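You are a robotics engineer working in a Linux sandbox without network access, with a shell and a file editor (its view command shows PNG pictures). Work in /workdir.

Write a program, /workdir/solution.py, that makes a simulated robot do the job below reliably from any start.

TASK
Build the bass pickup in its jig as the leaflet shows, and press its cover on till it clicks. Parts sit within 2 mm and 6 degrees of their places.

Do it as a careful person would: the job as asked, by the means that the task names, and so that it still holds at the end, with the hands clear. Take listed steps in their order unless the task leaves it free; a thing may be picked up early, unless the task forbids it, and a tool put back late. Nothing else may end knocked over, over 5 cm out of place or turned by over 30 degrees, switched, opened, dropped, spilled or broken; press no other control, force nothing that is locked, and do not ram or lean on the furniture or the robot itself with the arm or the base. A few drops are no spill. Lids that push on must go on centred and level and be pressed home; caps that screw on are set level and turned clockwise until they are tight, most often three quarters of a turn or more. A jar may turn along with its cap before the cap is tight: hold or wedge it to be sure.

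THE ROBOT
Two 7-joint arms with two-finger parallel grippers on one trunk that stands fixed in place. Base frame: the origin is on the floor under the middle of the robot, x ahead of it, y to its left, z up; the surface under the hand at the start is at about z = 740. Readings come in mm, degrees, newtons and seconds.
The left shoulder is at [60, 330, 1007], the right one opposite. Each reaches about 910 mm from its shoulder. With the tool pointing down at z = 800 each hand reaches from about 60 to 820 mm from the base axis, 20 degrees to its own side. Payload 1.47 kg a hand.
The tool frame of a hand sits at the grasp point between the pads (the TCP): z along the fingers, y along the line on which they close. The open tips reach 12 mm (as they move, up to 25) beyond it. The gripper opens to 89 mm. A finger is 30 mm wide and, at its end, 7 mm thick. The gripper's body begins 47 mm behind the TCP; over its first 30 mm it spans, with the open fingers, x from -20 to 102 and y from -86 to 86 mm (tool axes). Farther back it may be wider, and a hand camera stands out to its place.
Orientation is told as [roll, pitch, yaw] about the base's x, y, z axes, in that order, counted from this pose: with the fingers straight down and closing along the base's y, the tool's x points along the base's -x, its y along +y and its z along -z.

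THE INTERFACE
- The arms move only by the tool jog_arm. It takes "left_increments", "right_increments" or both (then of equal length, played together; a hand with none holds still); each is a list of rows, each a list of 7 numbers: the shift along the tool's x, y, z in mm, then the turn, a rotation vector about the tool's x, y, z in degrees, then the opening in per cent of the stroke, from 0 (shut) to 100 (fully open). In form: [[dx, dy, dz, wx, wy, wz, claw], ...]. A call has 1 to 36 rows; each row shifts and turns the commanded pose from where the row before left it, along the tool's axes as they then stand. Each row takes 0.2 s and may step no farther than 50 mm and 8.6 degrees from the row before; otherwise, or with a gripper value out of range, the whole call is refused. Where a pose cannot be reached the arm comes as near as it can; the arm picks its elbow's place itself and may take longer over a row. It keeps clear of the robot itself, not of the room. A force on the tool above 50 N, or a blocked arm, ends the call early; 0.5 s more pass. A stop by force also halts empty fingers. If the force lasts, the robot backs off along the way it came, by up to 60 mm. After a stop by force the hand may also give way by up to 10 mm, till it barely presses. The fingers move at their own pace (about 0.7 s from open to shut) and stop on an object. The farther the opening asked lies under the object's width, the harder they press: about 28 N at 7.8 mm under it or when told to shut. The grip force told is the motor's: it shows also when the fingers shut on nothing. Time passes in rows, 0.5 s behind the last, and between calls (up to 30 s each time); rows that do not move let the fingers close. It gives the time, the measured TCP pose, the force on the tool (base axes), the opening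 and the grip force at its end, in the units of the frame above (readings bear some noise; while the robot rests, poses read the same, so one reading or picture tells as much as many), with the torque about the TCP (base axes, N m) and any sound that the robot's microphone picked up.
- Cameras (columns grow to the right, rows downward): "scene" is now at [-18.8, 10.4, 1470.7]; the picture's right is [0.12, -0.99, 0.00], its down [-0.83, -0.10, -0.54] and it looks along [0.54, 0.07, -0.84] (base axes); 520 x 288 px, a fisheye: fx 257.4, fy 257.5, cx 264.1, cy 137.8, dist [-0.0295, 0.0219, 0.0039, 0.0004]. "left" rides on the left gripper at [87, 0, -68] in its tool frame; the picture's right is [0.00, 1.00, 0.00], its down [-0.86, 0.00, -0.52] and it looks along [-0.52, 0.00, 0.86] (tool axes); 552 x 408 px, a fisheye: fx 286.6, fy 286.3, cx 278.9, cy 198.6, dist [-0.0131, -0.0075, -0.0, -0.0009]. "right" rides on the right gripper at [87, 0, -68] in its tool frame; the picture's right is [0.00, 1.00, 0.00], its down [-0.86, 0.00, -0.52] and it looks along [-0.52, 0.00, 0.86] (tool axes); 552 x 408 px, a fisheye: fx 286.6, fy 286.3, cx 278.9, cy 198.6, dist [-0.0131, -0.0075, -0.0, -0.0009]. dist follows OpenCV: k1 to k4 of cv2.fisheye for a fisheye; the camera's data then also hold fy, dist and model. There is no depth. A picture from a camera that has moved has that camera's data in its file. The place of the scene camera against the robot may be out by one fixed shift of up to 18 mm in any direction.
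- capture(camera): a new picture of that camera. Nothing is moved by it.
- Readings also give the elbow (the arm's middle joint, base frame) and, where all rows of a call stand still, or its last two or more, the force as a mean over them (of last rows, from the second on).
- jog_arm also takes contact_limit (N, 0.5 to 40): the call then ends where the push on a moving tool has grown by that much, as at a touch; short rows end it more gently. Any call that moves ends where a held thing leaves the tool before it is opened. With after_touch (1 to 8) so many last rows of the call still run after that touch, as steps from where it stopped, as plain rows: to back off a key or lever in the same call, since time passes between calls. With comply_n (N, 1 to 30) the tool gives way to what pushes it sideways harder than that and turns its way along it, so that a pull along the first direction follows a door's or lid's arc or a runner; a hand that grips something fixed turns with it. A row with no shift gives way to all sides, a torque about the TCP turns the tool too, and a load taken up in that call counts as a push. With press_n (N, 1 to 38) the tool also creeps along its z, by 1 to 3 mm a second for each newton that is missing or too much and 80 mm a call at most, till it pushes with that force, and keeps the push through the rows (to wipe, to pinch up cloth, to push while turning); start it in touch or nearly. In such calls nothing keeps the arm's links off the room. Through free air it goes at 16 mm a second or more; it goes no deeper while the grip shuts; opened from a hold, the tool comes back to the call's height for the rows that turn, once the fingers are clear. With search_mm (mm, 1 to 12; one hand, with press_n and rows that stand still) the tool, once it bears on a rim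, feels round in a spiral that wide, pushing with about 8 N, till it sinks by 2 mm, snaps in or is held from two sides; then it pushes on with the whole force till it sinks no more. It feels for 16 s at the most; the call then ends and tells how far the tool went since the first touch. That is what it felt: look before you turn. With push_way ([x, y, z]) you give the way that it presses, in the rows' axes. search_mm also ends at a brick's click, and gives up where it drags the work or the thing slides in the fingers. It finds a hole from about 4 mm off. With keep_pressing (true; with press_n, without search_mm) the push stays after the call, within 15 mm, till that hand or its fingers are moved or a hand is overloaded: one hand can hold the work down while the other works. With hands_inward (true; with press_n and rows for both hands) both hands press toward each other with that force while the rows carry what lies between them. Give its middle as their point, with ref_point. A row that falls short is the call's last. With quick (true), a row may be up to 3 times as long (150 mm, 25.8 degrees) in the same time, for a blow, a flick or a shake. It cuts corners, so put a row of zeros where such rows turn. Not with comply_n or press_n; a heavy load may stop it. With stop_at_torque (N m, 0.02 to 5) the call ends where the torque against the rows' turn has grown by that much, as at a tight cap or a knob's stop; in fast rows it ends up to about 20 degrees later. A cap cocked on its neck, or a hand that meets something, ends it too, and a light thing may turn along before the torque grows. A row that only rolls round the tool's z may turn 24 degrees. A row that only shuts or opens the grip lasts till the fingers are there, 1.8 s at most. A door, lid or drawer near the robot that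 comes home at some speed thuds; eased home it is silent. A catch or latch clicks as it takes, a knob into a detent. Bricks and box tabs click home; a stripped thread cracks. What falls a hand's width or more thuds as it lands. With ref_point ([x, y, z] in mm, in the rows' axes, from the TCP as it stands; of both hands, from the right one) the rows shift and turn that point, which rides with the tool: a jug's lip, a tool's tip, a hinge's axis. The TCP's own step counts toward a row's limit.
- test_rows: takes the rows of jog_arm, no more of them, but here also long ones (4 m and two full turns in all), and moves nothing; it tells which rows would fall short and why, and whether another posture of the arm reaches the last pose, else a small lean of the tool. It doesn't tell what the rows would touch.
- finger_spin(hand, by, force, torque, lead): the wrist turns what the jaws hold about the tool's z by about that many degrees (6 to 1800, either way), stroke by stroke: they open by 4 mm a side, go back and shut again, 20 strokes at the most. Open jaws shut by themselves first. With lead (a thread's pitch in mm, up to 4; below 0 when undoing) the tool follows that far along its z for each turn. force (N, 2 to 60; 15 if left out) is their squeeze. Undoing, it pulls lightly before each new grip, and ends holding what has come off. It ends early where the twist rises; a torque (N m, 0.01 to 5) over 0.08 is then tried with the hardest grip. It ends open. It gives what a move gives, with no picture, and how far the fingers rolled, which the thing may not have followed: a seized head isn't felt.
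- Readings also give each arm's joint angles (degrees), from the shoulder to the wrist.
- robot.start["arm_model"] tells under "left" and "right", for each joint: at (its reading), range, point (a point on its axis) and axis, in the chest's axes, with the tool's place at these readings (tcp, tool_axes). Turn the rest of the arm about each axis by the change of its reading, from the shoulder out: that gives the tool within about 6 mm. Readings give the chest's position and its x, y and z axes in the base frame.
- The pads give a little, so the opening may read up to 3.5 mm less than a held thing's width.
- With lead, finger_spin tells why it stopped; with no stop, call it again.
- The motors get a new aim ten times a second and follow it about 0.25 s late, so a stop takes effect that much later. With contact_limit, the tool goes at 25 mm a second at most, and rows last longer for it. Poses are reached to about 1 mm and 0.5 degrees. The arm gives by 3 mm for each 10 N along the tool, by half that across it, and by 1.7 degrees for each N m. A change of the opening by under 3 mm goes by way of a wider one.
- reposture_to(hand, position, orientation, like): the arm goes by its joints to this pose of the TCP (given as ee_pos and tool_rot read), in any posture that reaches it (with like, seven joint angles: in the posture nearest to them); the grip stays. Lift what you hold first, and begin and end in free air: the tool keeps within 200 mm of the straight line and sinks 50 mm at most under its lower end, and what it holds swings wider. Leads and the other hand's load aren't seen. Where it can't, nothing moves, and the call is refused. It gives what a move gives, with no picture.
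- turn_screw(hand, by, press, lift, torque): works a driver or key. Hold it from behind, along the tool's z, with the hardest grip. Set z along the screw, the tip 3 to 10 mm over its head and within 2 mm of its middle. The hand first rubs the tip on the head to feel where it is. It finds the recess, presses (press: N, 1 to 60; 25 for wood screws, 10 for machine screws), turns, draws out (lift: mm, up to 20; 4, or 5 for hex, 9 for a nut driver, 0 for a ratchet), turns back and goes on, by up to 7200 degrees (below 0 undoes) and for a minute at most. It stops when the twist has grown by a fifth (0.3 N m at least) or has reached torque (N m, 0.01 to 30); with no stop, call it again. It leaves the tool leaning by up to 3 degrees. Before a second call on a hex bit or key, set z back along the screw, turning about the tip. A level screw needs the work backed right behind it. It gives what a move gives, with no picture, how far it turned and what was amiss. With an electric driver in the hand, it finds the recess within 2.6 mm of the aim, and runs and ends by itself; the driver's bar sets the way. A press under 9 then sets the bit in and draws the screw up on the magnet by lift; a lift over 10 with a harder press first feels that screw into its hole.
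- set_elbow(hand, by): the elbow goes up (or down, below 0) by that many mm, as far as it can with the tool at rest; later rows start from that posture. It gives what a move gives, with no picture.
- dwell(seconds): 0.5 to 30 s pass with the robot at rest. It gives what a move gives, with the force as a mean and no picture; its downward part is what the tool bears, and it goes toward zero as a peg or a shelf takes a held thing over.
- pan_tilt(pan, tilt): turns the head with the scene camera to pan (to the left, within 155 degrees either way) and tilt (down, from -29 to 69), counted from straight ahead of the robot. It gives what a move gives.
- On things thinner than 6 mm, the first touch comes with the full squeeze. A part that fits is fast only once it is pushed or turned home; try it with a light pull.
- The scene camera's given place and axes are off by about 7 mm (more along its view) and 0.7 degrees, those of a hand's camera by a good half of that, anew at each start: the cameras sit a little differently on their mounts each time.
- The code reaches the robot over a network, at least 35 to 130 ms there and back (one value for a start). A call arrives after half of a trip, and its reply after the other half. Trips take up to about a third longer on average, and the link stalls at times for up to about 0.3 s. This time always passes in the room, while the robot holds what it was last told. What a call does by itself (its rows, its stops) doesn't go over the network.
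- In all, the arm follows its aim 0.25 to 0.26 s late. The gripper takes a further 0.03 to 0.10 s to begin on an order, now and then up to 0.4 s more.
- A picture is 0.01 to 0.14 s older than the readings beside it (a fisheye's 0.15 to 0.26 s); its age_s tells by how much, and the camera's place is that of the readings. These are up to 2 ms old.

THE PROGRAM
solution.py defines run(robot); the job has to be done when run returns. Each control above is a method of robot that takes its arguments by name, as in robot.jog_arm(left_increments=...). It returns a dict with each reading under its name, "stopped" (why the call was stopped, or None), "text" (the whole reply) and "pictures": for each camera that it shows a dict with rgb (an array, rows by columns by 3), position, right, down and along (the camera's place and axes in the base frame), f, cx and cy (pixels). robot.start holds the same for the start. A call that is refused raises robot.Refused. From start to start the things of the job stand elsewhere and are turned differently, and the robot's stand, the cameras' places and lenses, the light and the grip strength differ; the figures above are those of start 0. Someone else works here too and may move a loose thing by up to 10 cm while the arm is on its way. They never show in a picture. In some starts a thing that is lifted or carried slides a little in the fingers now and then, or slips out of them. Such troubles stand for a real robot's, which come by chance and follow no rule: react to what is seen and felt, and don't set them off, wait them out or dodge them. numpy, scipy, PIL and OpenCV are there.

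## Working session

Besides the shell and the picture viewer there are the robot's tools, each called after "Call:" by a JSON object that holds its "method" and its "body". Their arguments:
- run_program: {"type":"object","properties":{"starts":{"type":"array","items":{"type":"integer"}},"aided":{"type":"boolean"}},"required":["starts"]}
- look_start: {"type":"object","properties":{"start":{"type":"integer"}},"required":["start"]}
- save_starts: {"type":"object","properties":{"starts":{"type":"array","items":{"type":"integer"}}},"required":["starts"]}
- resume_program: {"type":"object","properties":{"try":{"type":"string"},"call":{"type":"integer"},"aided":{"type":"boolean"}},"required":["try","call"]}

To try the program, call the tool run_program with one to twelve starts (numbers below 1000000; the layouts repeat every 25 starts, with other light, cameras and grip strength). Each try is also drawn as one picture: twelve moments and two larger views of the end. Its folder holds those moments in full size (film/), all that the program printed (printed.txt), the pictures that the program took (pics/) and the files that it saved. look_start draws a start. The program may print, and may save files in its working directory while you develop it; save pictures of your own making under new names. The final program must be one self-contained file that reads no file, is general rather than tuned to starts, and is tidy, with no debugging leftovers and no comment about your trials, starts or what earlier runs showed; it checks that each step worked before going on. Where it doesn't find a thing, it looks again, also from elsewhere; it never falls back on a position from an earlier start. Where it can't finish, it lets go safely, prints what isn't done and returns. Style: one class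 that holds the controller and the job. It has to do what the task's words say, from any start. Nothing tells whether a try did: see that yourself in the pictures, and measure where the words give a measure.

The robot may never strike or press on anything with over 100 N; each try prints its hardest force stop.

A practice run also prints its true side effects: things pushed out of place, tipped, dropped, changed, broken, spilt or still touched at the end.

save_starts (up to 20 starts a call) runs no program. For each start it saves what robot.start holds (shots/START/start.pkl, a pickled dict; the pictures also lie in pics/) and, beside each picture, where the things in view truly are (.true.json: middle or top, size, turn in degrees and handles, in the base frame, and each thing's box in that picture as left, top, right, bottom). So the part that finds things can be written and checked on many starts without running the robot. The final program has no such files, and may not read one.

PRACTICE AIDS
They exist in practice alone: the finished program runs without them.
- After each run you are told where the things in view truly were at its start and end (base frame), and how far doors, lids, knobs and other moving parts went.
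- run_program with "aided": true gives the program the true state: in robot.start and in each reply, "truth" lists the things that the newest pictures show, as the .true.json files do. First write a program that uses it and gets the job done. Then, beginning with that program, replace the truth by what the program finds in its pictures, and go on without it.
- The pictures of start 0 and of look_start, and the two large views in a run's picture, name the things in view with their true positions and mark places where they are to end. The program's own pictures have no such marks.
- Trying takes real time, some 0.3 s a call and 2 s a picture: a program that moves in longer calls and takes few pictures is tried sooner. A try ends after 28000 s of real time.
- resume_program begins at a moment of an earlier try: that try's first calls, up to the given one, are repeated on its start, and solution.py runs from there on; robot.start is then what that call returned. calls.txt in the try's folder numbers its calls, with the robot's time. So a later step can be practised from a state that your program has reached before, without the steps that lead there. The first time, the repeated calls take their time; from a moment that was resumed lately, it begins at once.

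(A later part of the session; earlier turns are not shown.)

```bash
cd /workdir; cat src/a_head* src/b_shapes* src/c_init*
```

```text
"""Builds the bass pickup in its jig: baseplate, ferrite bar, two coils, eight poles, cover.

Lengths are in mm and angles in degrees. A pose is a 4 x 4 matrix. A part's own frame has its origin
in the middle of its underside, x along its length and z up; the jig's lies in the floor of its pocket.
"""
from contextlib import suppress
from itertools import islice, product
from types import SimpleNamespace as Record

import cv2
import numpy as np
from numpy.linalg import inv, norm
from scipy.ndimage import gaussian_filter1d
from scipy.spatial.transform import Rotation

HANDS = ("left", "right")
SHOULDER = {"left": np.array([60., 330., 1007.]), "right": np.array([60., -330., 1007.])}
PARK = {"left": (380, 420, 1000), "right": (380, -420, 1000)}
TABLE = 740.
TRAVEL_Z = 855.                       # the TCP crosses the table no lower than this
REACH = 637.                          # from the shoulder to the wrist
STROKE = 88.5
STANDING = (4, 4, .4, .1, .1, 3)      # how well a standing thing's rough pose is known
GRIPPER_BODY = list(product((-20, 102), (-86, 86), [-47]))
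BENCH = 500.                          # the work lies no farther than this to either side of the jig
SCATTER = np.diag([.5] * 3 + [np.radians(.2)] * 3) ** 2       # of the tool about its commanded pose


class Setback(Exception):
    """A step did not work out; the hand is freed and the step is begun anew."""


def frame(xyz=(0, 0, 0), yaw=0., pitch=0., roll=0.):
    pose = np.eye(4)
    pose[:3, :3] = Rotation.from_euler("xyz", [roll, pitch, yaw], degrees=True).as_matrix()
    pose[:3, 3] = xyz
    return pose


def tool(xyz, yaw, lean=0., roll=0.):
    """Tool pose as the readings tell it; a positive lean tips the fingers toward the camera's side."""
    return frame(xyz, yaw, lean, roll) @ np.diag([-1., 1., -1., 1.])


def twist(v):
    """The pose of a shift and a rotation vector (radians)."""
    pose = np.eye(4)
    pose[:3, :3] = Rotation.from_rotvec(v[3:]).as_matrix()
    pose[:3, 3] = v[:3]
    return pose


def untwist(pose):
    return np.r_[pose[:3, 3], Rotation.from_matrix(pose[:3, :3]).as_rotvec()]


def shifted(pose, by):
    return frame(by) @ pose


def raised(pose, dz):
    return shifted(pose, (0, 0, dz))


def lifted(pose, dz):
    """A tool pose, raised by dz along the planes of its pads."""
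    up = np.cross(np.cross(pose[:3, 1], (0, 0, 1)), pose[:3, 1])
    return shifted(pose, up * dz / up[2])


def apply(pose, points):
    return np.asarray(points) @ pose[:3, :3].T + pose[:3, 3]


def heading(v):
    return np.degrees(np.arctan2(v[1], v[0]))


def wrap(angle, period=360.):
    return (angle + period / 2) % period - period / 2


def level(pose):
    return frame(pose[:3, 3], heading(pose[:3, 0]))


def apart(a, b):
    """Level distance between two poses."""
    return norm(a[:2, 3] - b[:2, 3])


def tilt(pose):
    return np.degrees(np.arccos(np.clip(abs(pose[2, 2]), 0, 1)))


def fingertip(opening):
    """How far the fingertips reach beyond the TCP at an opening."""
    return np.sqrt(55 ** 2 - (opening / 2 - 9) ** 2) - 29.9
# An edge model has a row for each edge point: place, normal, tangent, the change of colour along the
# normal (brighter, bluer, less grey), and the range of the cosine between normal and viewer in which it shows.
ALWAYS, NEVER, OUTLINE, FLANK, NEAR, FRONT = (-2, 2), (0, 0), (-2, -.02), (-.13, .13), (-.02, 2), (.35, 2)
BRIGHTER, BLUER, TINTED = np.eye(3)
COLOUR_AXES = np.array([[.35, .45, .2], [-1, 0, 1]])
POLE_GRID = [(x, y) for y in (11.5, -11.5) for x in (-28.5, -9.5, 9.5, 28.5)]


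def line(a, b, normal, colour, shows=ALWAYS, spacing=2.5):
    length = norm(np.subtract(b, a))
    points = np.linspace(a, b, int(length / spacing) + 2)
    return np.c_[points, np.tile(np.r_[normal, np.subtract(b, a) / length, colour, shows], (len(points), 1))]


def rectangle(length, width, z, colour, shows=ALWAYS, x=0., y=0., corner=2.):
    a, b = length / 2, width / 2
    return np.vstack([side for s in (-1, 1) for side in (
        line((x + corner - a, y + s * b, z), (x + a - corner, y + s * b, z), (0, s, 0), colour, shows),
        line((x + s * a, y + corner - b, z), (x + s * a, y + b - corner, z), (s, 0, 0), colour, shows, 1.5))])


def ring(x, y, z, radius, colour, shows=ALWAYS, count=16, arc=(0, 360)):
    angles = np.radians(np.interp(np.arange(count) + .5, (0, count), arc))
    normals = np.c_[np.cos(angles), np.sin(angles), 0 * angles]
    return np.c_[normals * radius + (x, y, z), normals, np.cross((0, 0, 1), normals),
                 np.tile(np.r_[colour, shows], (count, 1))]


def flanks(x, y, heights, radius, colour):
    edges = np.vstack([ring(x, y, z, radius, colour, FLANK, 24) for z in heights])
    edges[:, 6:9] = 0, 0, 1
    return edges


def shape(size, face, warmth, least, *edges, yaws=range(0, 180, 5), spread=STANDING):
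    """A thing is sought at the given yaws by the edges at the height face, and must score at least least.

    warmth is how much warmer than the table's that face's colour is. Edges that never show mark obstacles.
    """
    edges = np.vstack(edges)
    top = list(product(*[np.arange(5 - side / 2, side / 2 - 3, 5) for side in size[:2]], [face]))
    return Record(size=np.array(size), face=face, warmth=warmth, least=least, yaws=yaws, spread=spread,
                  corners=np.array(list(product((-.5, .5), (-.5, .5), (0, 1)))) * size,
                  solid=np.vstack([edges[:, :3], *top]), edges=edges[edges[:, -2] < edges[:, -1]])


COPPER, WOOD, CREAM, GREY = 2.4, 2.15, 1.3, .83
CIRCLE = ring(0, 0, 0, 1, BLUER, count=24)[:, :2]
POSTS = list(product((-38.5, 38.5), (-11.5, 11.5)))
SHAPES = {
    "jig": shape(
        (150, 100, 3), 3, None, .45,
        rectangle(93.7, 49.5, 3, BRIGHTER),
        rectangle(72.2, 14, 3.3, -.6 * BRIGHTER - .8 * BLUER, y=-43.3),
        rectangle(149.7, 99.7, 2.5, BLUER, OUTLINE, y=-6.1, corner=7),
        rectangle(150, 100, 3, BLUER, NEVER, y=-6), yaws=range(-132, -47, 4), spread=(12, 12, 5, 1, 1, 8)),
    "leaflet": shape(
        (420, 0, 265), 0, None, .2,
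        line((-207, 0, 0), (207, 0, 0), (0, -1, 0), BLUER - BRIGHTER, spacing=5),
        *[line((s * 210, 1, 2), (s * 210, 38, 82), (s, 0, 0), BLUER - BRIGHTER) for s in (-1, 1)],
        *[line((-215, .46 * z - 6, z), (215, .46 * z - 6, z), (0, -1, 0), BLUER, NEVER, 12) for z in range(0, 270, 15)],
        yaws=range(-120, -59, 2), spread=(16, 16, .4, .4, .4, 12)),
    "holder": shape((150, 76, 14), 14, WOOD, .55, rectangle(149.5, 75.5, 14, BLUER, OUTLINE, corner=5)),
    "rest": shape(
        (96, 44, 14), 4, WOOD, .65,
        rectangle(95.7, 43.7, 4.5, BLUER, OUTLINE, corner=4),
        *[rectangle(7, 30, 14, BLUER, NEVER, x=x) for x in (-21, 21)]),
    "baseplate": shape(
        (92, 48, 21), 5, GREY, .38,
        *[ring(x, y, 5, 5.45, BRIGHTER, count=13, arc=np.sign(y) * np.array((-55, 235))) for x, y in POLE_GRID],
        *[line((x - 4, s * 6.1, 5), (x + 4, s * 6.1, 5), (0, s, 0), BRIGHTER) for x in (-19, 0, 19) for s in (-1, 1)],
        *[line((s * 34.8, -4, 5), (s * 34.8, 4, 5), (s, 0, 0), BRIGHTER, spacing=1.2) for s in (-1, 1)],
        *[line((-41, s * 23.4, 7.7), (41, s * 23.4, 7.7), (0, s, 0), BLUER, OUTLINE) for s in (-1, 1)],
        *[line((s * 45.7, -16, 5), (s * 45.7, 16, 5), (s, 0, 0), BLUER, OUTLINE) for s in (-1, 1)],
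        *[flanks(x, y, range(9, 19, 2), 2.1, BLUER) for x, y in POSTS],
        *[ring(x, y, 21, 1.5, BLUER, NEVER, 4) for x, y in POSTS], rectangle(92, 48, 8, BLUER, NEVER)),
    "bar": shape(
        (68, 11, 6), 6, GREY, .45,
        rectangle(68, 11.2, 6, BRIGHTER, OUTLINE, corner=1.5), rectangle(68, 11.2, .3, BRIGHTER, NEAR, corner=1.5)),
    "fallen bar": shape(
        (68, 6, 11), 11, GREY, .45,
        rectangle(68, 6.2, 11, BRIGHTER, OUTLINE, corner=1), rectangle(68, 6.2, .3, BRIGHTER, NEAR, corner=1)),
    "fallen coil": shape(
        (86, 13, 22), 22, COPPER, .45,
        *[line((-31, s * 4.7, z), (31, s * 4.7, z), (0, s, 0), -BRIGHTER, shows)
          for s in (-1, 1) for z, shows in ((21, OUTLINE), (22, NEAR))],
        *[line((32 * np.sign(x) + 10 * x, -3, 11 + 10 * z), (32 * np.sign(x) + 10 * x, 3, 11 + 10 * z), (x, 0, z),
               .5 * BLUER, FLANK, 1.5) for x, z in CIRCLE],
        rectangle(86, 13, 20, BLUER, NEVER)),
    "coil": shape(
        (86, 22, 13), 13, GREY, .36,
        *[ring(x, 0, 13, 5.05, BRIGHTER) for x, _ in POLE_GRID[:4]],
        *[ring(x, 0, 13, 2.1, BRIGHTER, count=8) for x in (-38.5, 38.5)],
        *[line((-31, s * 11, 13), (31, s * 11, 13), (0, s, 0), .6 * (BLUER + BRIGHTER), OUTLINE) for s in (-1, 1)],
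        *[ring(s * 32, 0, 13, 11, .6 * (BLUER + BRIGHTER), OUTLINE, 12, (-90 * s, 180 - 90 * s)) for s in (-1, 1)]),
    "pole": shape(
        (9.5, 9.5, 24), 24, GREY, .5,
        ring(0, 0, 23.8, 3.75, -BRIGHTER, count=24), ring(0, 0, 23.5, 4.75, BRIGHTER, NEVER),
        flanks(0, 0, range(3, 18, 3), 4.8, BRIGHTER), ring(0, 0, .8, 4.7, BRIGHTER, FRONT, 24), yaws=[0]),
    "fallen pole": shape(
        (24, 9.5, 9.5), 7, GREY, .5,
        rectangle(23, 4.6, 7, -BRIGHTER, corner=1), rectangle(24, 9.5, 5, BLUER, NEVER, corner=0),
        rectangle(24, 2, 9.5, BLUER, NEVER, corner=0)),
    "cover": shape(
        (97, 53, 20), 20, CREAM, .5,
        *[ring(x, y, 20, 5.25, BRIGHTER) for x, y in POLE_GRID],
        rectangle(97, 53, 19.7, -BRIGHTER, OUTLINE, corner=6), rectangle(97, 53, 20, BRIGHTER, NEVER)),
}
# The edges that show away from the table: in the fingers, and in the jig.
HELD = {kind: model.edges[(model.edges[:, -1] > 0) | (model.edges[:, 10] <= 0)] for kind, model in SHAPES.items()}
SEATED = dict(HELD, pole=ring(0, 0, 23.8, 3.75, -BRIGHTER, count=24))
HELD["pole"] = np.vstack([ring(0, 0, .8, 4.7, BRIGHTER, FRONT, 48), flanks(0, 0, range(2, 5), 4.75, BRIGHTER)])
HELD["bar"] = np.vstack([line((s * 34, -4, z), (s * 34, 4, z), (s, 0, 0), colour, shows, .8) for s in (-1, 1)
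                         for z, colour, shows in ((6, BRIGHTER, OUTLINE), (6, -BRIGHTER, FRONT), (.3, BRIGHTER, FRONT))])
SEATED["bar"] = np.vstack([rectangle(68, 11.2, 6, BRIGHTER, OUTLINE, corner=1.5),
                           rectangle(69, 12, 3, BRIGHTER, NEAR, corner=1.5)])
# The ways that a part may look from close by: a pole's top may mirror the dark gripper and its foot may be hidden.
LOOKS = {kind: [model.edges, SEATED[kind]] for kind, model in SHAPES.items()}
LOOKS["pole"].insert(1, np.vstack([ring(0, 0, 23.5, 4.4, BLUER, count=24), SHAPES["pole"].edges[24:]]))
LOOKS["fallen pole"] = [np.vstack(
    [line((-10, 4.6 * y, 4.75 + 4.6 * z), (10, 4.6 * y, 4.75 + 4.6 * z), (0, y, z), TINTED, FLANK)
     for y, z in CIRCLE]
    + [line((s * 11.8, -2.5, 8.7), (s * 11.8, 2.5, 8.7), (s, 0, 0), .6 * (TINTED - BRIGHTER), spacing=1.2)
       for s in (-1, 1)])]
# How well the rough pose of a part that may lie anyhow is known.
ASTRAY = {kind: (4, 4, 8, .1, .1, 6) if "fallen" in kind else (4, 4, 8, 6, 6, 4) for kind in SHAPES}
ASTRAY.update(pole=(3, 3, 8, .1, .1, .1), bar=(4, 4, 8, .1, 6, 4))


def handling(tips, entry=0, caught=0, sunk=0, floor=0, shifts=(0, 9, -9, 18, -18), leans=(0,), across=(0,),
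             turns=(0, 180)):
    """The fingertips grip tips over a part's underside: shifted off its middle, leaning, and across it at a yaw.

    Coming down into the jig it may first touch at the height entry; under caught it can no longer stray,
    and under sunk it is surely in. The fingers go no lower than floor. After any of turns it is the same.
    """
    return Record(tips=tips, entry=entry, caught=caught, sunk=sunk, floor=floor, shifts=shifts, leans=leans,
                  across=across, turns=turns)


PARTS = {
    "baseplate": handling((3.2, 4.5), 3, 2.3, 1.6),
    "bar": handling((1.7,), 5, 5, 4.2, shifts=(0, 9, -9, 20, -20)),
    "coil": handling((6, 8.5), 21, 18.5, 17.5),
    "pole": handling((15, 17), 21, 17.5, 15, 27, (0, 5, -5, 9, -9, 12, -12), (0, 10, 20, 28), turns=range(0, 360, 15)),
    "cover": handling((7, 10), 26, 7.5, 6.3),
    "fallen bar": handling((4, 6)),
    "fallen coil": handling((10, 15)),
    "fallen pole": handling((1.5, 2.8), shifts=(0, 6, -6, 11.5, -11.5), across=(0, 90)),
}
# A fallen pole is gripped near one end with the fingers leaning far over, and is then swung upright.
RIGHTING = inv(tool((5, 0, .3), 0, 63) @ frame((15, 0, -fingertip(9.5))))
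UPRIGHT = frame((-12, 0, 4.75), pitch=90)
# The leaflet's order, with each part's seat over the pocket's floor.
STEPS = ([("baseplate", (0, 0, 0)), ("bar", (0, 0, 2)), ("coil", (0, 11.5, 8)), ("coil", (0, -11.5, 8))]
         + [("pole", (x, y, 2)) for x, y in POLE_GRID] + [("cover", (0, 0, 5))])
JIG_FLOOR = 19.                       # over the table
# Where, in turn, a part is tried round its seat.
FEELING = [(0, 0), (0, 0)] + [(r * x, .7 * r * y) for r in (1, 2)
                              for x, y in ((1, 0), (-1, 0), (0, 1), (0, -1), (1, 1), (-1, -1), (1, -1), (-1, 1))]
# A part that is slid home is moved about its seat like this.
WIGGLE = [frame((x, y, 0), yaw) for x, y, yaw in (
    (0, 0, 0), (2.5, 0, 0), (-2.5, 0, 0), (0, 2, 0), (0, -2, 0), (0, 0, 4), (0, 0, -4), (2, 1, 0), (-2, -1, 0), (0, 0, 0))]


def thing(kind, pose, astray=False):
    return Record(kind=kind, pose=pose, astray=astray)


def unrolled(item):
    """A part's pose once it is turned about its length till it is level across."""
    middle = frame((0, 0, SHAPES[item.kind].face / 2))
    pose = item.pose @ middle
    return frame(pose[:3, 3], heading(pose[:3, 0]), -np.degrees(np.arcsin(pose[2, 0]))) @ inv(middle)


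def grip_width(kind, held):
    return SHAPES[kind].size[np.argmax(abs(held[1, :3]))]


def corners_of(item):
    return apply(item.pose, SHAPES[item.kind].corners)


def points_of(things):
    return np.vstack([apply(item.pose, SHAPES[item.kind].solid) for item in things])


def face_of(item):
    """The middle of a thing's upper face."""
    return item.pose @ frame((0, 0, SHAPES[item.kind].face))


def body(item):
    """The middle of a thing's footprint, and its size."""
    return item.pose @ frame((0, -6 * (item.kind == "jig"), 0)), SHAPES[item.kind].size


def beside(item, points):
    """How far points lie outside a thing's footprint."""
    pose, size = body(item)
    return (abs(apply(inv(pose), points)[..., :2]) - size[:2] / 2).max(-1)


class PickupBuilder:
    def __init__(self, robot):
        self.robot = robot
        self.readings = dict(robot.start)
        self.heard = ""
        self.aim, self.doubt, self.mount = {}, {}, {}
        self.claw = {hand: 100. for hand in HANDS}
        self.parked = {hand: False for hand in HANDS}
        self.jig = {}                 # as each arm reckons it
        self.things = []              # all that stands on the table
        self.todo = list(STEPS)
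        self.built = []               # the seated parts, in the jig's frame
        self.load = None              # the part in the fingers: its kind, the hand, its pose in the tool's frame
        self.lost = np.eye(4)         # where a part was last reached for or held
        self.tries = 0                # at the present part
        self.chance = np.random.default_rng(0)
        self.surveyed = []            # the views of the last survey
        for hand in HANDS:
            self.forget_aim(hand, 1)
            picture, camera = robot.start["pictures"][hand], frame(robot.start["pictures"][hand]["position"])
            camera[:3, :3] = Rotation.from_matrix(np.c_[picture["right"], picture["down"], picture["along"]]).as_matrix()
            self.mount[hand] = inv(self.pose(hand)) @ camera
```

```bash
cd /workdir; cat src/c_motion* src/d_vision*
```

```text
    # ------------------------------------------------------------------ motion

    def call(self, control, **arguments):
        reply = getattr(self.robot, control)(**arguments)
        self.readings.update(reply)
        self.heard += str(reply.get("heard", ""))
        return reply

    def pose(self, hand):
        roll, pitch, yaw = self.readings[hand + "_tool_rot"]
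        return tool(self.readings[hand + "_ee_pos"], yaw, pitch, roll)

    def opening(self, hand):
        return self.readings[hand + "_opening"]

    def forget_aim(self, hand, doubt):
        self.aim[hand], self.doubt[hand] = self.pose(hand), SCATTER * doubt

    def correct_aim(self, hand):
        """Kalman update of the commanded pose, about which the arm's joints stick and slip."""
        aim, pose, doubt = self.aim[hand], self.pose(hand), self.doubt[hand]
        miss = np.r_[pose[:3, 3] - aim[:3, 3], untwist(pose @ inv(aim))[3:]]
        if norm(miss[:3]) > 4:
            return self.forget_aim(hand, 2)
        gain = doubt @ inv(doubt + SCATTER)
        change = gain @ miss
        self.aim[hand] = twist(np.r_[0, 0, 0, change[3:]]) @ aim
        self.aim[hand][:3, 3] = aim[:3, 3] + change[:3]
        self.doubt[hand] = doubt - gain @ doubt

    def move(self, hand, *path, opening=None, step=40., rest=1, **options):
        """Takes the tool straight through the poses of path. Returns why it stopped short, or None."""
        if opening is not None:
            self.claw[hand] = float(np.clip(100 * opening / STROKE, 0, 100))
        rows, aims = [], [self.aim[hand]]
        for goal in path:
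            origin = aims[-1]
            way = untwist(inv(origin) @ goal)
            count = int(max(1, np.ceil(norm(way[:3]) / step), np.ceil(np.degrees(norm(way[3:])) / 7)))
            for i in range(1, count + 1):
                row = untwist(inv(aims[-1]) @ origin @ twist(way * i / count))
                row = np.round(np.r_[row[:3], np.degrees(row[3:])], 1)
                rows.append(row.tolist() + [self.claw[hand]])
                aims.append(aims[-1] @ twist(np.r_[row[:3], np.radians(row[3:])]))
        rows += [[0.] * 6 + [self.claw[hand]]] * rest
        for first in range(0, len(rows), 36):
            reply = self.call("jog_arm", **{hand + "_increments": rows[first:first + 36]}, **options)
            stop = reply["stopped"] or next((key for key in reply if "out of reach" in key), None)
            if stop:
                break
        lever = np.eye(6)
        lever[:3, 3:] = np.cross(aims[-1][:3, 3] - aims[0][:3, 3], np.eye(3))
        self.doubt[hand] = lever @ self.doubt[hand] @ lever.T + SCATTER / 500
        self.aim[hand] = aims[-1]
        if stop or "press_n" in options:
            self.forget_aim(hand, 1 if stop else 30)
        elif norm(reply[hand + "_wrist_force"]) < 3:
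            self.correct_aim(hand)
        if self.load and self.load.hand == hand:
            self.lost = self.pose(hand)
            if self.opening(hand) < 3:
                kind, self.load = self.load.kind, None
                raise Setback(f"the {kind} slipped out of the fingers")
        return stop

    def go(self, hand, *path, **options):
        """A move through free air: any stop is a setback."""
        stop = self.move(hand, *path, **options)
        if stop:
            raise Setback(stop)

    def feel(self, hand, goal, limit=3., step=1.):
        """Goes gently toward goal and tells whether something was touched on the way."""
        stop = self.move(hand, goal, step=step, rest=0, contact_limit=limit)
        if stop and "as much as was asked" not in stop:
            raise Setback(stop)
        return bool(stop)

    def set_fingers(self, hand, opening):
        self.move(hand, opening=opening, rest=3)

    def rise(self, hand, height=TRAVEL_Z):
        """Straight up, slowly at first."""
        for dz, step in ((8, 2), (np.inf, 25)):
            dz = min(dz, height - self.aim[hand][2, 3])
            if dz > 1:
                if self.move(hand, raised(self.aim[hand], dz), step=step, rest=0):
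                    self.go(hand, raised(self.aim[hand], min(dz, max(0, height - self.aim[hand][2, 3]))), step=step)

    def wrist_turn(self, hand, pose):
        """The tool's yaw, counted from the one that puts the camera straight away from the shoulder."""
        return wrap(heading(pose[:3, 1]) + 90 - heading(pose[:3, 3] - SHOULDER[hand]))

    def stretch(self, hand, pose):
        """How far the wrist is from the shoulder at a tool pose."""
        flange = pose[:3, 3] - 247 * pose[:3, 2]
        inward = SHOULDER[hand] - flange
        inward = inward - pose[:3, 2] * (inward @ pose[:3, 2])
        return norm(flange + 76 * inward / norm(inward) - SHOULDER[hand])

    def in_reach(self, hand, pose):
        return abs(self.wrist_turn(hand, pose)) < (130 if tilt(pose) < 55 else 45) and all(
            200 < self.stretch(hand, raised(pose, dz)) < REACH for dz in (0, max(0, TRAVEL_Z - pose[2, 3])))

    def drawn_in(self, hand, pose):
        """A tool pose, drawn toward the shoulder till it is in reach and clear of the leaflet."""
        leaflet = [points_of([item]) for item in self.things if item.kind == "leaflet"]
        inward = apply(frame(yaw=heading(SHOULDER[hand] - pose[:3, 3])), (4, 0, 0))
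        while self.stretch(hand, pose) > REACH or (leaflet and self.clearance(pose, 0, leaflet[0]) < 1.5):
            pose = shifted(pose, inward)
        return pose

    def aloft(self, hand, pose):
        """A tool pose, raised to where the fingers or their load may cross the table."""
        height = TRAVEL_Z
        if self.load and self.load.hand == hand:
            underside = apply(pose @ self.load.pose, SHAPES[self.load.kind].corners)[:, 2].min()
            near_jig = np.clip((190 - apart(pose, self.jig[hand])) / 40, 0, 1)
            height = pose[2, 3] - underside + self.table(hand) + 36 + 20 * near_jig * bool(self.built)
        return raised(pose, max(0, height - pose[2, 3]))

    def travel(self, hand, goal, opening=None):
        """Over the table to goal, with the other arm parked and the wrist turning the way that it can."""
        self.park(HANDS[hand == "left"])
        self.parked[hand] = False
        if apart(self.aim[hand], goal) > 12 or norm(untwist(inv(self.aim[hand]) @ goal)[3:]) > .2:
            self.rise(hand, self.aloft(hand, self.aim[hand])[2, 3])
            ends = self.aim[hand], goal
            yaws = [self.wrist_turn(hand, end) + heading(end[:3, 3] - SHOULDER[hand]) + 180 for end in ends]
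            leans = [untwist(inv(tool((0, 0, 0), yaw)) @ end)[3:] for yaw, end in zip(yaws, ends)]
            count = int(max(norm(ends[1][:3, 3] - ends[0][:3, 3]) / 33, abs(yaws[1] - yaws[0]) / 6.3,
                            np.degrees(norm(leans[1] - leans[0])) / 5)) + 1
            path = [tool((1 - t) * ends[0][:3, 3] + t * ends[1][:3, 3], (1 - t) * yaws[0] + t * yaws[1])
                    @ twist(np.r_[0, 0, 0, (1 - t) * leans[0] + t * leans[1]])
                    for t in np.arange(1, count + 1) / count]
            path = [self.drawn_in(hand, self.aloft(hand, pose)) for pose in path]
            self.go(hand, *path, opening=opening, rest=2)
            if np.allclose(path[-1], goal, atol=.01):
                return
        self.go(hand, goal, opening=opening, step=20, rest=2)

    def park(self, hand):
        """Puts the arm aside, elbow up and wrist in the middle of its range."""
        if self.parked[hand]:
            return
        self.rise(hand, TRAVEL_Z + 20)
        self.call("reposture_to", hand=hand, position=list(PARK[hand]), orientation=[0, 0, 180],
                  like=[-16, -27, 0, 137, 0, 70, -16])
        self.forget_aim(hand, 1)
        self.parked[hand] = True

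    # ------------------------------------------------------------------ seeing

    def look(self, hand):
        self.call("dwell", seconds=.5)
        return self.view(hand, self.robot.capture(camera=hand)["pictures"][hand], self.pose(hand), self.opening(hand))

    def view(self, hand, picture, pose, opening):
        light = ((picture["rgb"] / 255.) ** 2.2).astype("f4")
        return Record(hand=hand, lens=picture, tool=pose, opening=opening, light=light,
                      table_blue=np.percentile(np.log(light[::4, ::4] + .004) @ COLOUR_AXES[1], 92))

    def camera(self, view):
        return view.tool @ self.mount[view.hand]

    def project(self, view, points):
        """Pixels of points that are given in the camera's frame."""
        lens = view.lens
        radius = np.hypot(points[..., 0], points[..., 1]) + 1e-9
        angle = np.arctan2(radius, points[..., 2])
        scale = angle * np.polyval([*lens["dist"][::-1], 1], np.minimum(angle, 1.3) ** 2) / radius
        return points[..., :2] * scale[..., None] * (lens["f"], lens["fy"]) + (lens["cx"], lens["cy"])

    def in_sight(self, view, points):
        """Which points (camera frame) lie in the picture and not behind the gripper."""
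        pixels, size = self.project(view, points), np.array(view.light.shape[1::-1])
        seen = (abs(pixels - size / 2) < size / 2 - 5).all(-1) & (norm(pixels - size / 2, axis=-1) < .52 * size[0])
        mount = self.mount[view.hand]
        rays = points @ mount[:3, :3].T + 1e-9
        seen &= rays[..., 2] > -.4 * rays[..., 0]
        gap, tip = view.opening / 2, fingertip(view.opening)
        for side in (-1, 1):
            for corners in (((-17, gap + .5, -70), (17, gap + 17, tip + 2)), ((-25, gap, -70), (25, 90, tip - 36))):
                a, b = ((np.multiply(corner, (1, side, 1)) - mount[:3, 3]) / rays for corner in corners)
                seen &= np.minimum(a, b).max(-1) > np.minimum(np.maximum(a, b).min(-1), .99)
        return seen

    def trace(self, view, edges, pose, reach):
        """Seeks each edge point of a model across its edge, within reach pixels.

        Returns the points that should show (own and camera frame), how their pixels move across the edge
        with a shift in the camera's frame, and how far off the edges were found (nan: not found).
        """
        relative = inv(self.camera(view)) @ pose
        toward = (inv(relative)[:3, 3] - edges[:, :3]) * (1, 1, edges[:, 5].any())
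        facing = (toward * edges[:, 3:6]).sum(1) / norm(toward, axis=1)
        points = apply(relative, edges[:, :3])
        steep = norm(np.cross(edges[:, 6:9] @ relative[:3, :3].T, points), axis=1) > .2 * norm(points, axis=1)
        shown = (facing > edges[:, -2]) & (facing < edges[:, -1]) & steep & self.in_sight(view, points)
        edges, points = edges[shown], points[shown]
        if not shown.any():
            return points, points, points, np.zeros(0)
        pixels = self.project(view, points)
        slopes = (self.project(view, points[:, None] + .01 * np.eye(3)) - pixels[:, None]) / .01
        outward, along = (np.einsum("nk,nkp->np", edges[:, i:i + 3] @ relative[:3, :3].T, slopes) for i in (3, 6))
        along /= norm(along, axis=1, keepdims=True)
        across = along[:, ::-1] * (-1, 1)
        across *= np.sign((across * outward).sum(1, keepdims=True))
        steps = np.arange(-reach - 2, reach + 2.1, .25)
        probes = (pixels[:, None] + steps[:, None] * across[:, None])
        profile = sum(cv2.remap(view.light, (probes + side * along[:, None]).astype("f4"), None, cv2.INTER_CUBIC)
                      for side in (-.7, 0, .7)) / 3
        tint = abs(view.table_blue - np.log(profile.clip(0) + .004) @ COLOUR_AXES[1] - GREY)
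        profile = np.dstack([profile / (profile.mean(1, keepdims=True) + .004) @ COLOUR_AXES.T, tint])
        rise = 4 * gaussian_filter1d((profile * edges[:, None, 9:12]).sum(2), 2, order=1)
        peaks = (rise > np.roll(rise, 1, 1)) & (rise >= np.roll(rise, -1, 1)) & (abs(steps) <= reach)
        best = np.argmax(peaks * rise * (1 - .5 * (steps / reach) ** 2), 1).clip(1, len(steps) - 2)
        before, peak, after = (rise[np.arange(len(best)), best + i] for i in (-1, 0, 1))
        offset = steps[best] + .125 * (before - after) / np.minimum(before - 2 * peak + after, -1e-9)
        offset[(peak < .025) | (abs(offset) > reach)] = np.nan
        return edges[:, :3], points, np.einsum("nkp,np->nk", slopes, across), offset

    def fit(self, views, edges, guess, spread, reaches=(6, 4, 2.5, 1.5, 1.5), calibrate=False):
        """The pose at which a thing's edges match the views, and the share of its edges that do.

        spread tells how far it may be from guess (3 shifts, 3 turns, in its own frame).
        With calibrate, the camera's mount is fitted too.
        """
        hand, pose = views[0].hand, guess
        spread = np.r_[spread, (4, 4, 4, 1, 1, 1) if calibrate else (1e-6,) * 6] * np.tile([1] * 3 + [np.pi / 180] * 3, 2)
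        mount = self.mount[hand]
        for reach in reaches:
            rows, offsets = [], []
            for view in views:
                own, points, slope, offset = self.trace(view, edges, pose, reach)
                turned = slope @ (inv(self.camera(view)) @ pose)[:3, :3]
                rows.append(np.c_[turned, np.cross(own, turned), -slope, -np.cross(points, slope)] * spread)
                offsets.append(offset)
            rows, offsets = np.vstack(rows), np.concatenate(offsets)
            found = np.isfinite(offsets)
            rows, change = rows[found], np.zeros(12)
            strayed = np.r_[untwist(inv(guess) @ pose), untwist(inv(mount) @ self.mount[hand])] / spread
            for scale in (reach, reach / 3, reach / 5, reach / 5):
                weights = 2 / (1 + ((offsets[found] - rows @ change) / scale) ** 2)
                change = np.linalg.solve(rows.T * weights @ rows + np.eye(12), rows.T * weights @ offsets[found] - strayed)
            pose = pose @ twist((change * spread)[:6])
            if calibrate:
                self.mount[hand] = self.mount[hand] @ twist((change * spread)[6:])
        near = np.maximum(.6, .4 * norm(rows[:, :3] / spread[:3], axis=1))
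        return pose, (abs(offsets[found] - rows @ change) < near).sum() / max(len(offsets), 20)

    def slopes(self, views, corner, cell, size, z):
        """A map of the plane at height z, merged from the views: where and which way its colours change."""
        spots = np.meshgrid(*[low + cell * (np.arange(count // 4) * 4 + 1.5) for low, count in zip(corner, size)], [z])
        spots = np.stack(spots, -1)[:, :, 0]
        field, weights = np.zeros((4, size[1], size[0]), "f4"), .01
        for view in views:
            points = apply(inv(self.camera(view)), spots)
            weight = self.in_sight(view, points) * np.exp(-(norm(spots - self.camera(view)[:3, 3], axis=-1) ** 2
                                                            - (self.camera(view)[2, 3] - z) ** 2) / 130 ** 2)
            weight, pixels = (cv2.resize(a.astype("f4"), size) for a in (weight, self.project(view, points)))
            light = cv2.GaussianBlur(view.light, (0, 0), .5 * cell)
            colours = np.log(cv2.remap(light, pixels, None, cv2.INTER_LINEAR) + .004) @ COLOUR_AXES.T.astype("f4")
            for i in (0, 1):
                dx, dy = (cv2.Sobel(colours[..., i], -1, *way, scale=1 / 8) for way in ((1, 0), (0, 1)))
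                field[2 * i:2 * i + 2] += np.array([dx, dy]) * (weight / np.sqrt(dx * dx + dy * dy + .008))
            weights = weights + weight
        return field / weights

    def seek(self, views, kind, edges, foot):
        """Rough poses, best first, of things of a kind that stand at the height foot."""
        model = SHAPES[kind]
        nadirs = np.array([self.camera(view)[:2, 3] for view in views])
        cell, corner = max(1.5, model.size[0] / 50), nadirs.min(0) - 200
        width, height = (4 * int(extent / cell / 4) for extent in nadirs.max(0) + 200 - corner)
        edges = edges[abs(edges[:, 2] - model.face) < 3]
        half = int(norm(edges[:, :2], axis=1).max() / cell) + 1
        field = np.pad(self.slopes(views, corner, cell, (width, height), foot + model.face), [(0, 0)] + [(half, half)] * 2)
        edges = edges[::1 + len(edges) // 90]
        best, yaws = np.zeros((2, height, width), "f4")
        for yaw in model.yaws:
            turn, score = frame(yaw=yaw)[:2, :2].T, np.zeros_like(best)
            places = np.round(edges[:, :2] @ turn / cell).astype(int) + half
            shares = (edges[:, 9:11, None] * (edges[:, 3:5] @ turn)[:, None]).reshape(-1, 4) / abs(edges[:, 9:11]).sum()
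            for i, channel in np.argwhere(shares):
                x, y = places[i]
                cv2.scaleAdd(field[channel, y:y + height, x:x + width], shares[i, channel], score, score)
            yaws[score > best], best = yaw, np.maximum(best, score)
        peaks = np.argwhere((best == cv2.dilate(best, np.ones((9, 9)))) & (best > .25))
        return [(frame((*(corner + cell * np.array([x, y])), foot), yaws[y, x]), best[y, x])
                for y, x in sorted(peaks, key=lambda peak: -best[tuple(peak)])]

    def colours(self, view, points):
        """The logarithm of the colour at some points."""
        pixels = self.project(view, apply(inv(self.camera(view)), points)).astype("f4")
        return np.log(cv2.remap(view.light, pixels[None], None, cv2.INTER_LINEAR)[0] + .004)

    def warmth(self, view, points):
        """How much warmer than the table's the colour at some points is."""
        return view.table_blue - self.colours(view, points) @ COLOUR_AXES[1]

    def showing(self, views, pose, count=2):
        """The views that show a place best."""
        views = [view for view in views if self.in_sight(view, apply(inv(self.camera(view)), pose[:3, 3]))]
        return sorted(views, key=lambda view: apart(self.camera(view), pose))[:count]

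    def has_colour(self, view, item):
        model = SHAPES[item.kind]
        face = [(x * model.size[0], y * model.size[1], model.face) for x in (-.22, 0, .22) for y in (-.3, .3)]
        return (abs(self.warmth(view, apply(item.pose, face)) - model.warmth) < .4).mean() >= .5

    def looks_like(self, view, item):
        """Whether a part has its colour; the bar must also be dark, and a fallen pole gleam from end to end."""
        def brightness(points):
            return self.colours(view, apply(item.pose, points)) @ COLOUR_AXES[0]

        if item.kind == "fallen pole":
            ray = apply(inv(item.pose), self.camera(view)[:3, 3])
            ray /= norm(ray[1:])
            across, crest = np.array([0, ray[2], -ray[1]]), ray * (0, 4.5, 4.5) + (0, 0, 4.75)
            points = [crest + (x, 0, 0) + y * across for x in (-16, -8, -4, 0, 4, 8, 16) for y in np.linspace(-4, 4, 9)]
            bright = brightness(points).reshape(7, 9)
            gleam = bright[:, 2:-2].max(1)
            grey = abs(self.warmth(view, apply(item.pose, points)) - GREY).reshape(7, 9)[:, 2:-2] < .4
            return (grey[1:-1].mean() > .8 and np.ptp(gleam[1:-1]) < .6
                    and np.median(gleam[1:-1, None] - bright[1:-1, ::8], 0).min() > .3
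                    and all(gleam[i] < gleam[3] - .5 or grey[i].mean() < .5 for i in (0, -1)))
        top = [(x, 0, SHAPES[item.kind].face) for x in range(-28, 29, 7)]
        if item.kind == "fallen coil":
            return np.median(self.warmth(view, apply(item.pose, top))) > COPPER
        if "bar" in item.kind:
            around = rectangle(80, 37, 3, BRIGHTER)[:, :3]
            return self.has_colour(view, item) and np.median(brightness(top)) < np.median(brightness(around)) - .45
        return self.has_colour(view, item)

    def stands_free(self, view, item):
        """Whether enough table shows round a thing of a plain shape to tell it from a shadow or a glint."""
        around = rectangle(*SHAPES[item.kind].size[:2] + 14, 0, BLUER)[:, :3]
        return (self.warmth(view, apply(item.pose, around)) < .35).mean() >= {"pole": .2, "bar": .7}.get(item.kind, 0)

    def find(self, views, kind, count, others, foot, on=None):
        """Up to count things of a kind that stand at the height foot, clear of the others and perhaps on a thing."""
        found, model = [], SHAPES[kind]
        places = ((pose, score) for pose, score in self.seek(views, kind, model.edges, foot)
                  if all(beside(other, pose[:3, 3]) > 2 for other in found + others)
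                  and (not on or beside(on, pose[:3, 3]) < 2)
                  and (not self.jig or abs(pose[1, 3] - self.jig["left"][1, 3]) < BENCH))
        for pose, score in islice(places, count + 12):
            near = [views] if kind == "leaflet" else [[view] for view in self.showing(views, raised(pose, model.face))]
            for shown in near:
                fitted, match = self.fit(shown, model.edges, pose, model.spread)
                item = thing(kind, fitted)
                if match * score > model.least and (not model.warmth or self.has_colour(shown[0], item)
                                                    and (on or self.stands_free(shown[0], item))):
                    found.append(thing(kind, level(fitted)))
                    break
            if len(found) == count:
                break
        return found

    def rests(self, item, others):
        """Whether a part could lie as it seems to: neither inside of the other things nor afloat over them."""
        table, points = self.table("left"), points_of(others)
        under = [face_of(other)[2, 3] for other in others if beside(other, item.pose[:3, 3]) < -3
                 and not (item.kind in ("pole", "cover") and other.kind in ("coil", "pole"))]
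        support = points[beside(item, points) < 3, 2].max(initial=table)
        return (item.pose[2, 2] > .6 and item.pose[2, 3] > max(under + [table]) - 5.5
                and table - 4 < corners_of(item)[:, 2].min() < support + 4)

    def search(self, views, kind, others, count):
        """Parts of a kind that lie anyhow, as after a fall, each with how well it matches in count views."""
        twins = [face_of(other)[:3, 3] for other in others if other.kind in kind]
        face, spread, places, found = frame((0, 0, SHAPES[kind].face)), ASTRAY[kind], [], []
        looks = LOOKS[kind] if kind == "bar" else LOOKS[kind][-1:]
        for view, dz in product(views, (0, 10, 20, 30, 40)):
            eye = self.camera(view)[:3, 3]
            for pose, score in self.seek([view], kind, SEATED[kind], self.table(view.hand) + dz)[:20]:
                ray = (pose @ face)[:3, 3] - eye
                if (all(norm(np.cross(ray, twin - eye)) > 7 * norm(ray) for twin in twins)
                        and self.looks_like(view, thing(kind, pose))):
                    places.append((score - min(apart(pose, self.lost), 200) / 1000, view, pose))
        slants = [(0, 0)] + [(0, s * 15) for s in (-1, 1) if spread[3] > 5] + [(s * 15, 0) for s in (-1, 1) if spread[4] > 5]
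        for score, view, pose in sorted(places, key=lambda place: -place[0])[:30]:
            shown = self.showing([other for other in views if other.hand == view.hand], pose, count)
            for edges, slant in product(looks, slants * (len(shown) > 1)):
                guess = self.fit([view], edges, pose @ face @ frame((0, 0, 0), 0, *slant) @ inv(face), spread)[0]
                fitted, match = self.fit(shown, edges, guess, spread, (8, 6, 4, 2.5, 1.5, 1.5))
                item = thing(kind, fitted, astray=True)
                if (match > (.62 if kind == "pole" else .45) and self.rests(item, others)
                        and sum(self.looks_like(other, item) for other in shown) > len(shown) / 2):
                    found.append((match, item))
        return found
```

```bash
cd /workdir; cat src/e_plan.py
```

```text
    # ------------------------------------------------------------------ knowing the table

    def table(self, hand):
        return self.jig[hand][2, 3] - JIG_FLOOR

    def viewpoint(self, hand, spot, turn=0., lean=12.):
        """The tool pose that puts the camera at spot, leaning outward as far as the reach demands."""
        bearing = heading(np.subtract(spot, SHOULDER[hand]))
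        for outward in range(0, 41, 5):
            pose = frame(yaw=bearing, pitch=-outward) @ tool((0, 0, 0), 180 + turn, lean)
            pose = shifted(pose, spot - (pose @ self.mount[hand])[:3, 3])
            pose = raised(pose, max(0, TABLE + 80 - pose[2, 3]))
            if self.in_reach(hand, pose):
                return pose

    def look_from(self, hand, spots):
        views = []
        for spot in spots:
            pose = self.viewpoint(hand, *spot)
            if pose is not None:
                self.travel(hand, self.drawn_in(hand, pose), STROKE)
                views.append(self.look(hand))
        return views

    def look_round(self, place, hand=None):
        """Three close views of a place, from different sides."""
        hand = hand or min(HANDS, key=lambda hand: norm(place[:3, 3] - SHOULDER[hand]))
        radial = frame((*place[:2, 3], TABLE + JIG_FLOOR + 10), heading(place[:3, 3] - SHOULDER[hand]))
        return self.look_from(hand, [(apply(radial, spot), turn, 0) for spot, turn in (
            ((25, 75, 135), 65), ((70, 0, 135), 0), ((25, -75, 135), -65))])

    def find_jig(self):
        """Finds the jig, and calibrates both hand cameras on it."""
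        for hand, x, y in (("left", 660, 40), ("right", 660, -120), ("left", 660, 220), ("left", 520, 40)):
            views = self.look_from(hand, [((x, y, TABLE + 280),)])
            found = self.find(views, "jig", 1, [], TABLE + JIG_FLOOR)
            if found:
                break
        else:
            raise Setback("the jig is not to be seen")
        rough, jigs = found[0].pose, {}
        for hand in (hand, HANDS[hand == "left"]):
            radial = frame(rough[:3, 3], heading(rough[:3, 3] - SHOULDER[hand]))
            views = self.look_from(hand, [(apply(radial, spot), turn, lean) for spot, turn, lean in (
                ((30, 0, 210), 0, 5), ((25, 75, 135), 65, 0), ((-40, 0, 170), 0, 35),
                ((25, -75, 135), -65, 0), ((70, 0, 135), 0, 0))])
            rough, match = self.fit(views, SHAPES["jig"].edges, rough, (10, 10, 5, .05, .05, 3),
                                    (24, 16, 12, 8, 5, 3, 2, 1.5, 1.5), calibrate=True)
            if match < .6:
                raise Setback("the jig does not show clearly")
            jigs[hand] = rough
        self.jig = jigs

    def survey(self):
        """Looks over the table and notes all that stands on it; once more from elsewhere if a part is missing."""
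        wanted, views = sorted(kind for kind, _ in self.todo), []
        rounds = {"left": ((-110, 90), (-110, 280), (70, 280), (70, 90)),
                  "right": ((-110, -70), (-110, -260), (70, -260), (70, -70))}
        for dx, dy in ((0, 0), (-60, 75)):
            for hand in sorted(HANDS, key=self.parked.get):
                spots = [self.jig[hand][:3, 3] + (x + dx, y + dy * np.sign(y), 240) for x, y in rounds[hand]]
                views += self.look_from(hand, [(spot, 0, lean) for spot, lean in zip(spots, (12, 12, 25, 25))])
            self.things, self.surveyed = self.identify(views, wanted), views
            if wanted == sorted(item.kind for item in self.things if item.kind in PARTS):
                break
        kind = self.todo[0][0]
        if self.tries > 1:            # a part that has given trouble may not stand as it seems to
            self.things = [item for item in self.things if item.kind != kind or apart(item.pose, self.lost) > 6]
        if sum(item.kind == kind for item in self.things) < wanted.count(kind):
            self.things += self.find_stray(kind)

    def find_stray(self, kind):
        """Seeks from close by a part that does not stand on the table: where it was lost, then wherever it may be."""
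        def matches(views, count):
            found = [entry for form in PARTS if kind in form for entry in self.search(views, form, others, count)]
            return sorted(found, key=lambda entry: -entry[0])

        def places():
            if self.lost[2, 3] > 0:
                yield self.lost
            yield from (item.pose for _, item in matches(self.surveyed, 2))

        others, visited, best = self.standing(), [], (.55, None)
        for place in places():
            if len(visited) < 5 and all(apart(place, other) > 30 for other in visited):
                visited.append(place)
                best = max([best] + matches(self.look_round(place), 3), key=lambda entry: entry[0])
                if best[0] > .72:
                    break
        item, support = best[1], self.table("left")
        if not item:
            return []
        if item.kind == "fallen pole":
            points = points_of(others)
            support = points[(beside(item, points) < 0) & (points[:, 2] < item.pose[2, 3] + 3), 2].max(initial=support)
        if abs(item.pose[2, 3] - support) < 3 and tilt(item.pose) < 4:
            item.pose = raised(level(item.pose), support - item.pose[2, 3])
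        return [item]

    def identify(self, views, wanted):
        table, things = self.table("left"), [thing("jig", self.jig["left"])]
        for kind in ("holder", "cover", "baseplate", "rest", "coil", "pole", "bar"):
            count = wanted.count(kind) if kind in PARTS else 1
            for rest in [item for item in things if item.kind == "rest" and kind == "bar" and count]:
                bars = self.find(views, kind, 1, [], table + 14, rest)
                things, count = things + bars, count - len(bars)
            if count:
                things += self.find(views, kind, count, things, table)
        return things + self.find(views, "leaflet", 1, [], table)

    def still_there(self, view, item):
        """Corrects a thing's pose from a new view, if it is still about where it was."""
        for edges in LOOKS[item.kind]:
            pose, match = self.fit([view], edges, item.pose, STANDING)
            if match > (.45 if item.astray else .65):
                item.pose = raised(pose, (item.pose[2, 3] - pose[2, 3]) / 2)
                return True
        return item.kind == "pole" and self.has_colour(view, item)

    # ------------------------------------------------------------------ planning

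    def standing(self):
        """All the things, and the seated parts too."""
        return self.things + [thing(item.kind, self.jig["left"] @ item.pose) for item in self.built]

    def obstacles(self, item, things=None):
        """The points of the other things that the gripper could meet at a thing."""
        points = points_of([other for other in things or self.standing() if other is not item])
        high = points[:, 2] > item.pose[2, 3] + 40
        return points[norm(points[:, :2] - item.pose[:2, 3], axis=1) < np.where(high, 230, 125)]

    def lowest(self, pose, opening):
        """The height of the fingers' lowest corner."""
        corners = list(product((-13, 13), (-opening / 2 - 5, opening / 2 + 5), [fingertip(opening)]))
        return apply(pose, corners)[:, 2].min()

    def clearance(self, pose, opening, obstacles):
        """The least gap between the gripper (pads, their ribs, body) and the obstacles."""
        x, y, z = apply(inv(pose), obstacles).T
        gap, tip = opening / 2, fingertip(max(opening - 6, 0))
        return min(np.max([abs(x - middle) - length, abs(y) - width, z - end], 0).min(initial=99)
                   for middle, length, width, end in ((0, 15, gap + 7, tip), (0, 8.5, gap + 14, tip - 6.5), (31, 81, 90, -42)))

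    def stance(self, hand, poses, opening, obstacles):
        """Of some tool poses, the cost and the pose of the easiest and safest; the cost is inf if none will do."""
        best = np.inf, None
        for pose in poses:
            bottom = min(self.lowest(pose, opening) + 1.5, apply(pose, GRIPPER_BODY)[:, 2].min() - 8)
            if bottom > self.table(hand) and self.in_reach(hand, pose):
                gap = self.clearance(pose, opening, obstacles)
                cost = 12 / max(min(gap, 8), .1) + (self.wrist_turn(hand, pose) / 90) ** 2
                if gap > .9 and cost < best[0]:
                    best = cost, pose
        return best

    def grips(self, kind):
        """The ways to hold a part, best first: their cost, and the part's pose in the tool's frame.

        After setbacks, chance has a say, so that a grip that fails is not tried over and over.
        """
        part, grips = PARTS[kind], [(0, RIGHTING)] * (kind == "fallen pole")
        for tips, lean, shift, yaw in product(part.tips, part.leans, part.shifts, part.across):
            pads = frame((shift + lean / 16, 0, -fingertip(SHAPES[kind].size[int(not yaw)])))
            cost = tips - part.tips[0] + lean / 6 + 3 * (shift / max(part.shifts)) ** 2 + abs(shift) / 10
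            grips.append((cost + 3 * max(self.tries - 2, 0) * self.chance.random(),
                          inv(tool((0, 0, tips), yaw, lean) @ pads)))
        return sorted(grips, key=lambda grip: grip[0])

    def stance_at(self, hand, item, held, obstacles, margin=6.):
        """The cost and the tool pose of taking a part, or of putting it down."""
        poses = [item.pose @ frame(yaw=turn) @ inv(held) for turn in PARTS[item.kind].turns]
        return self.stance(hand, poses, grip_width(item.kind, held) + margin, obstacles)

    def seating(self, hand, kind, seat, held):
        """The cost of seating a held part, and the part's pose then."""
        part, width, jig = PARTS[kind], SHAPES[kind].size[1], self.jig[hand]
        sunk = raised(seat, part.caught - seat[2, 3])
        if self.lowest(sunk @ inv(held), width) < max(part.floor + 1, 3.5):
            return np.inf, None
        poses = [jig @ raised(sunk, 3) @ frame(yaw=turn) @ inv(held) for turn in part.turns]
        cost, pose = self.stance(hand, poses, width + 6, self.obstacles(thing(kind, jig @ sunk), [
            item for item in self.things if not item.astray]))
        return cost, None if pose is None else raised(pose @ held, seat[2, 3] - part.caught - 3)

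    def plan(self, item, seat):
        """The best way to take a part, or None. It is direct if the same grip serves to seat it, or to stand it up.

        A tilted part is met squarely, or else with upright fingers that level it as they shut.
        """
        best, obstacles, slope = None, self.obstacles(item), np.radians(tilt(item.pose))
        for (cost, held), hand, upright in product(self.grips(item.kind), HANDS, (False, True)[:1 + (slope > .1)]):
            if best and best.cost < cost + 3:
                break
            target = thing(item.kind, level(unrolled(item))) if upright else item
            margin = 6 + upright * SHAPES[item.kind].face * slope
            taking, pose = self.stance_at(hand, target, held, obstacles, margin)
            if pose is not None:
                held = inv(pose) @ unrolled(item) if upright else held
                if "fallen" in item.kind:
                    seating = 0 if held is RIGHTING else np.inf
                else:
                    seating = self.seating(hand, item.kind, seat, held)[0]
                total = cost + taking + min(seating, 50) + self.parked[hand] + 6 * upright
                if not best or total < best.cost:
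                    best = Record(item=item, hand=hand, held=held, pose=pose, margin=margin, cost=total,
                                  direct=seating < np.inf)
        return best

    def room(self, item, others):
        """The gap between a level thing and the nearest of some others' points."""
        heights = others[:, 2] - item.pose[2, 3]
        return beside(item, others[(heights > -.5) & (heights < 40)]).min(initial=99)

    def bare(self, item):
        """Whether the last survey showed nothing but table where a thing would stand."""
        views = self.showing(self.surveyed, item.pose)
        points = apply(item.pose, SHAPES[item.kind].corners[::2] * 1.2 + np.sign(SHAPES[item.kind].corners[::2]) * 10)
        return bool(views) and (self.warmth(views[0], np.vstack([points, item.pose[:3, 3]])) < .45).all()
```

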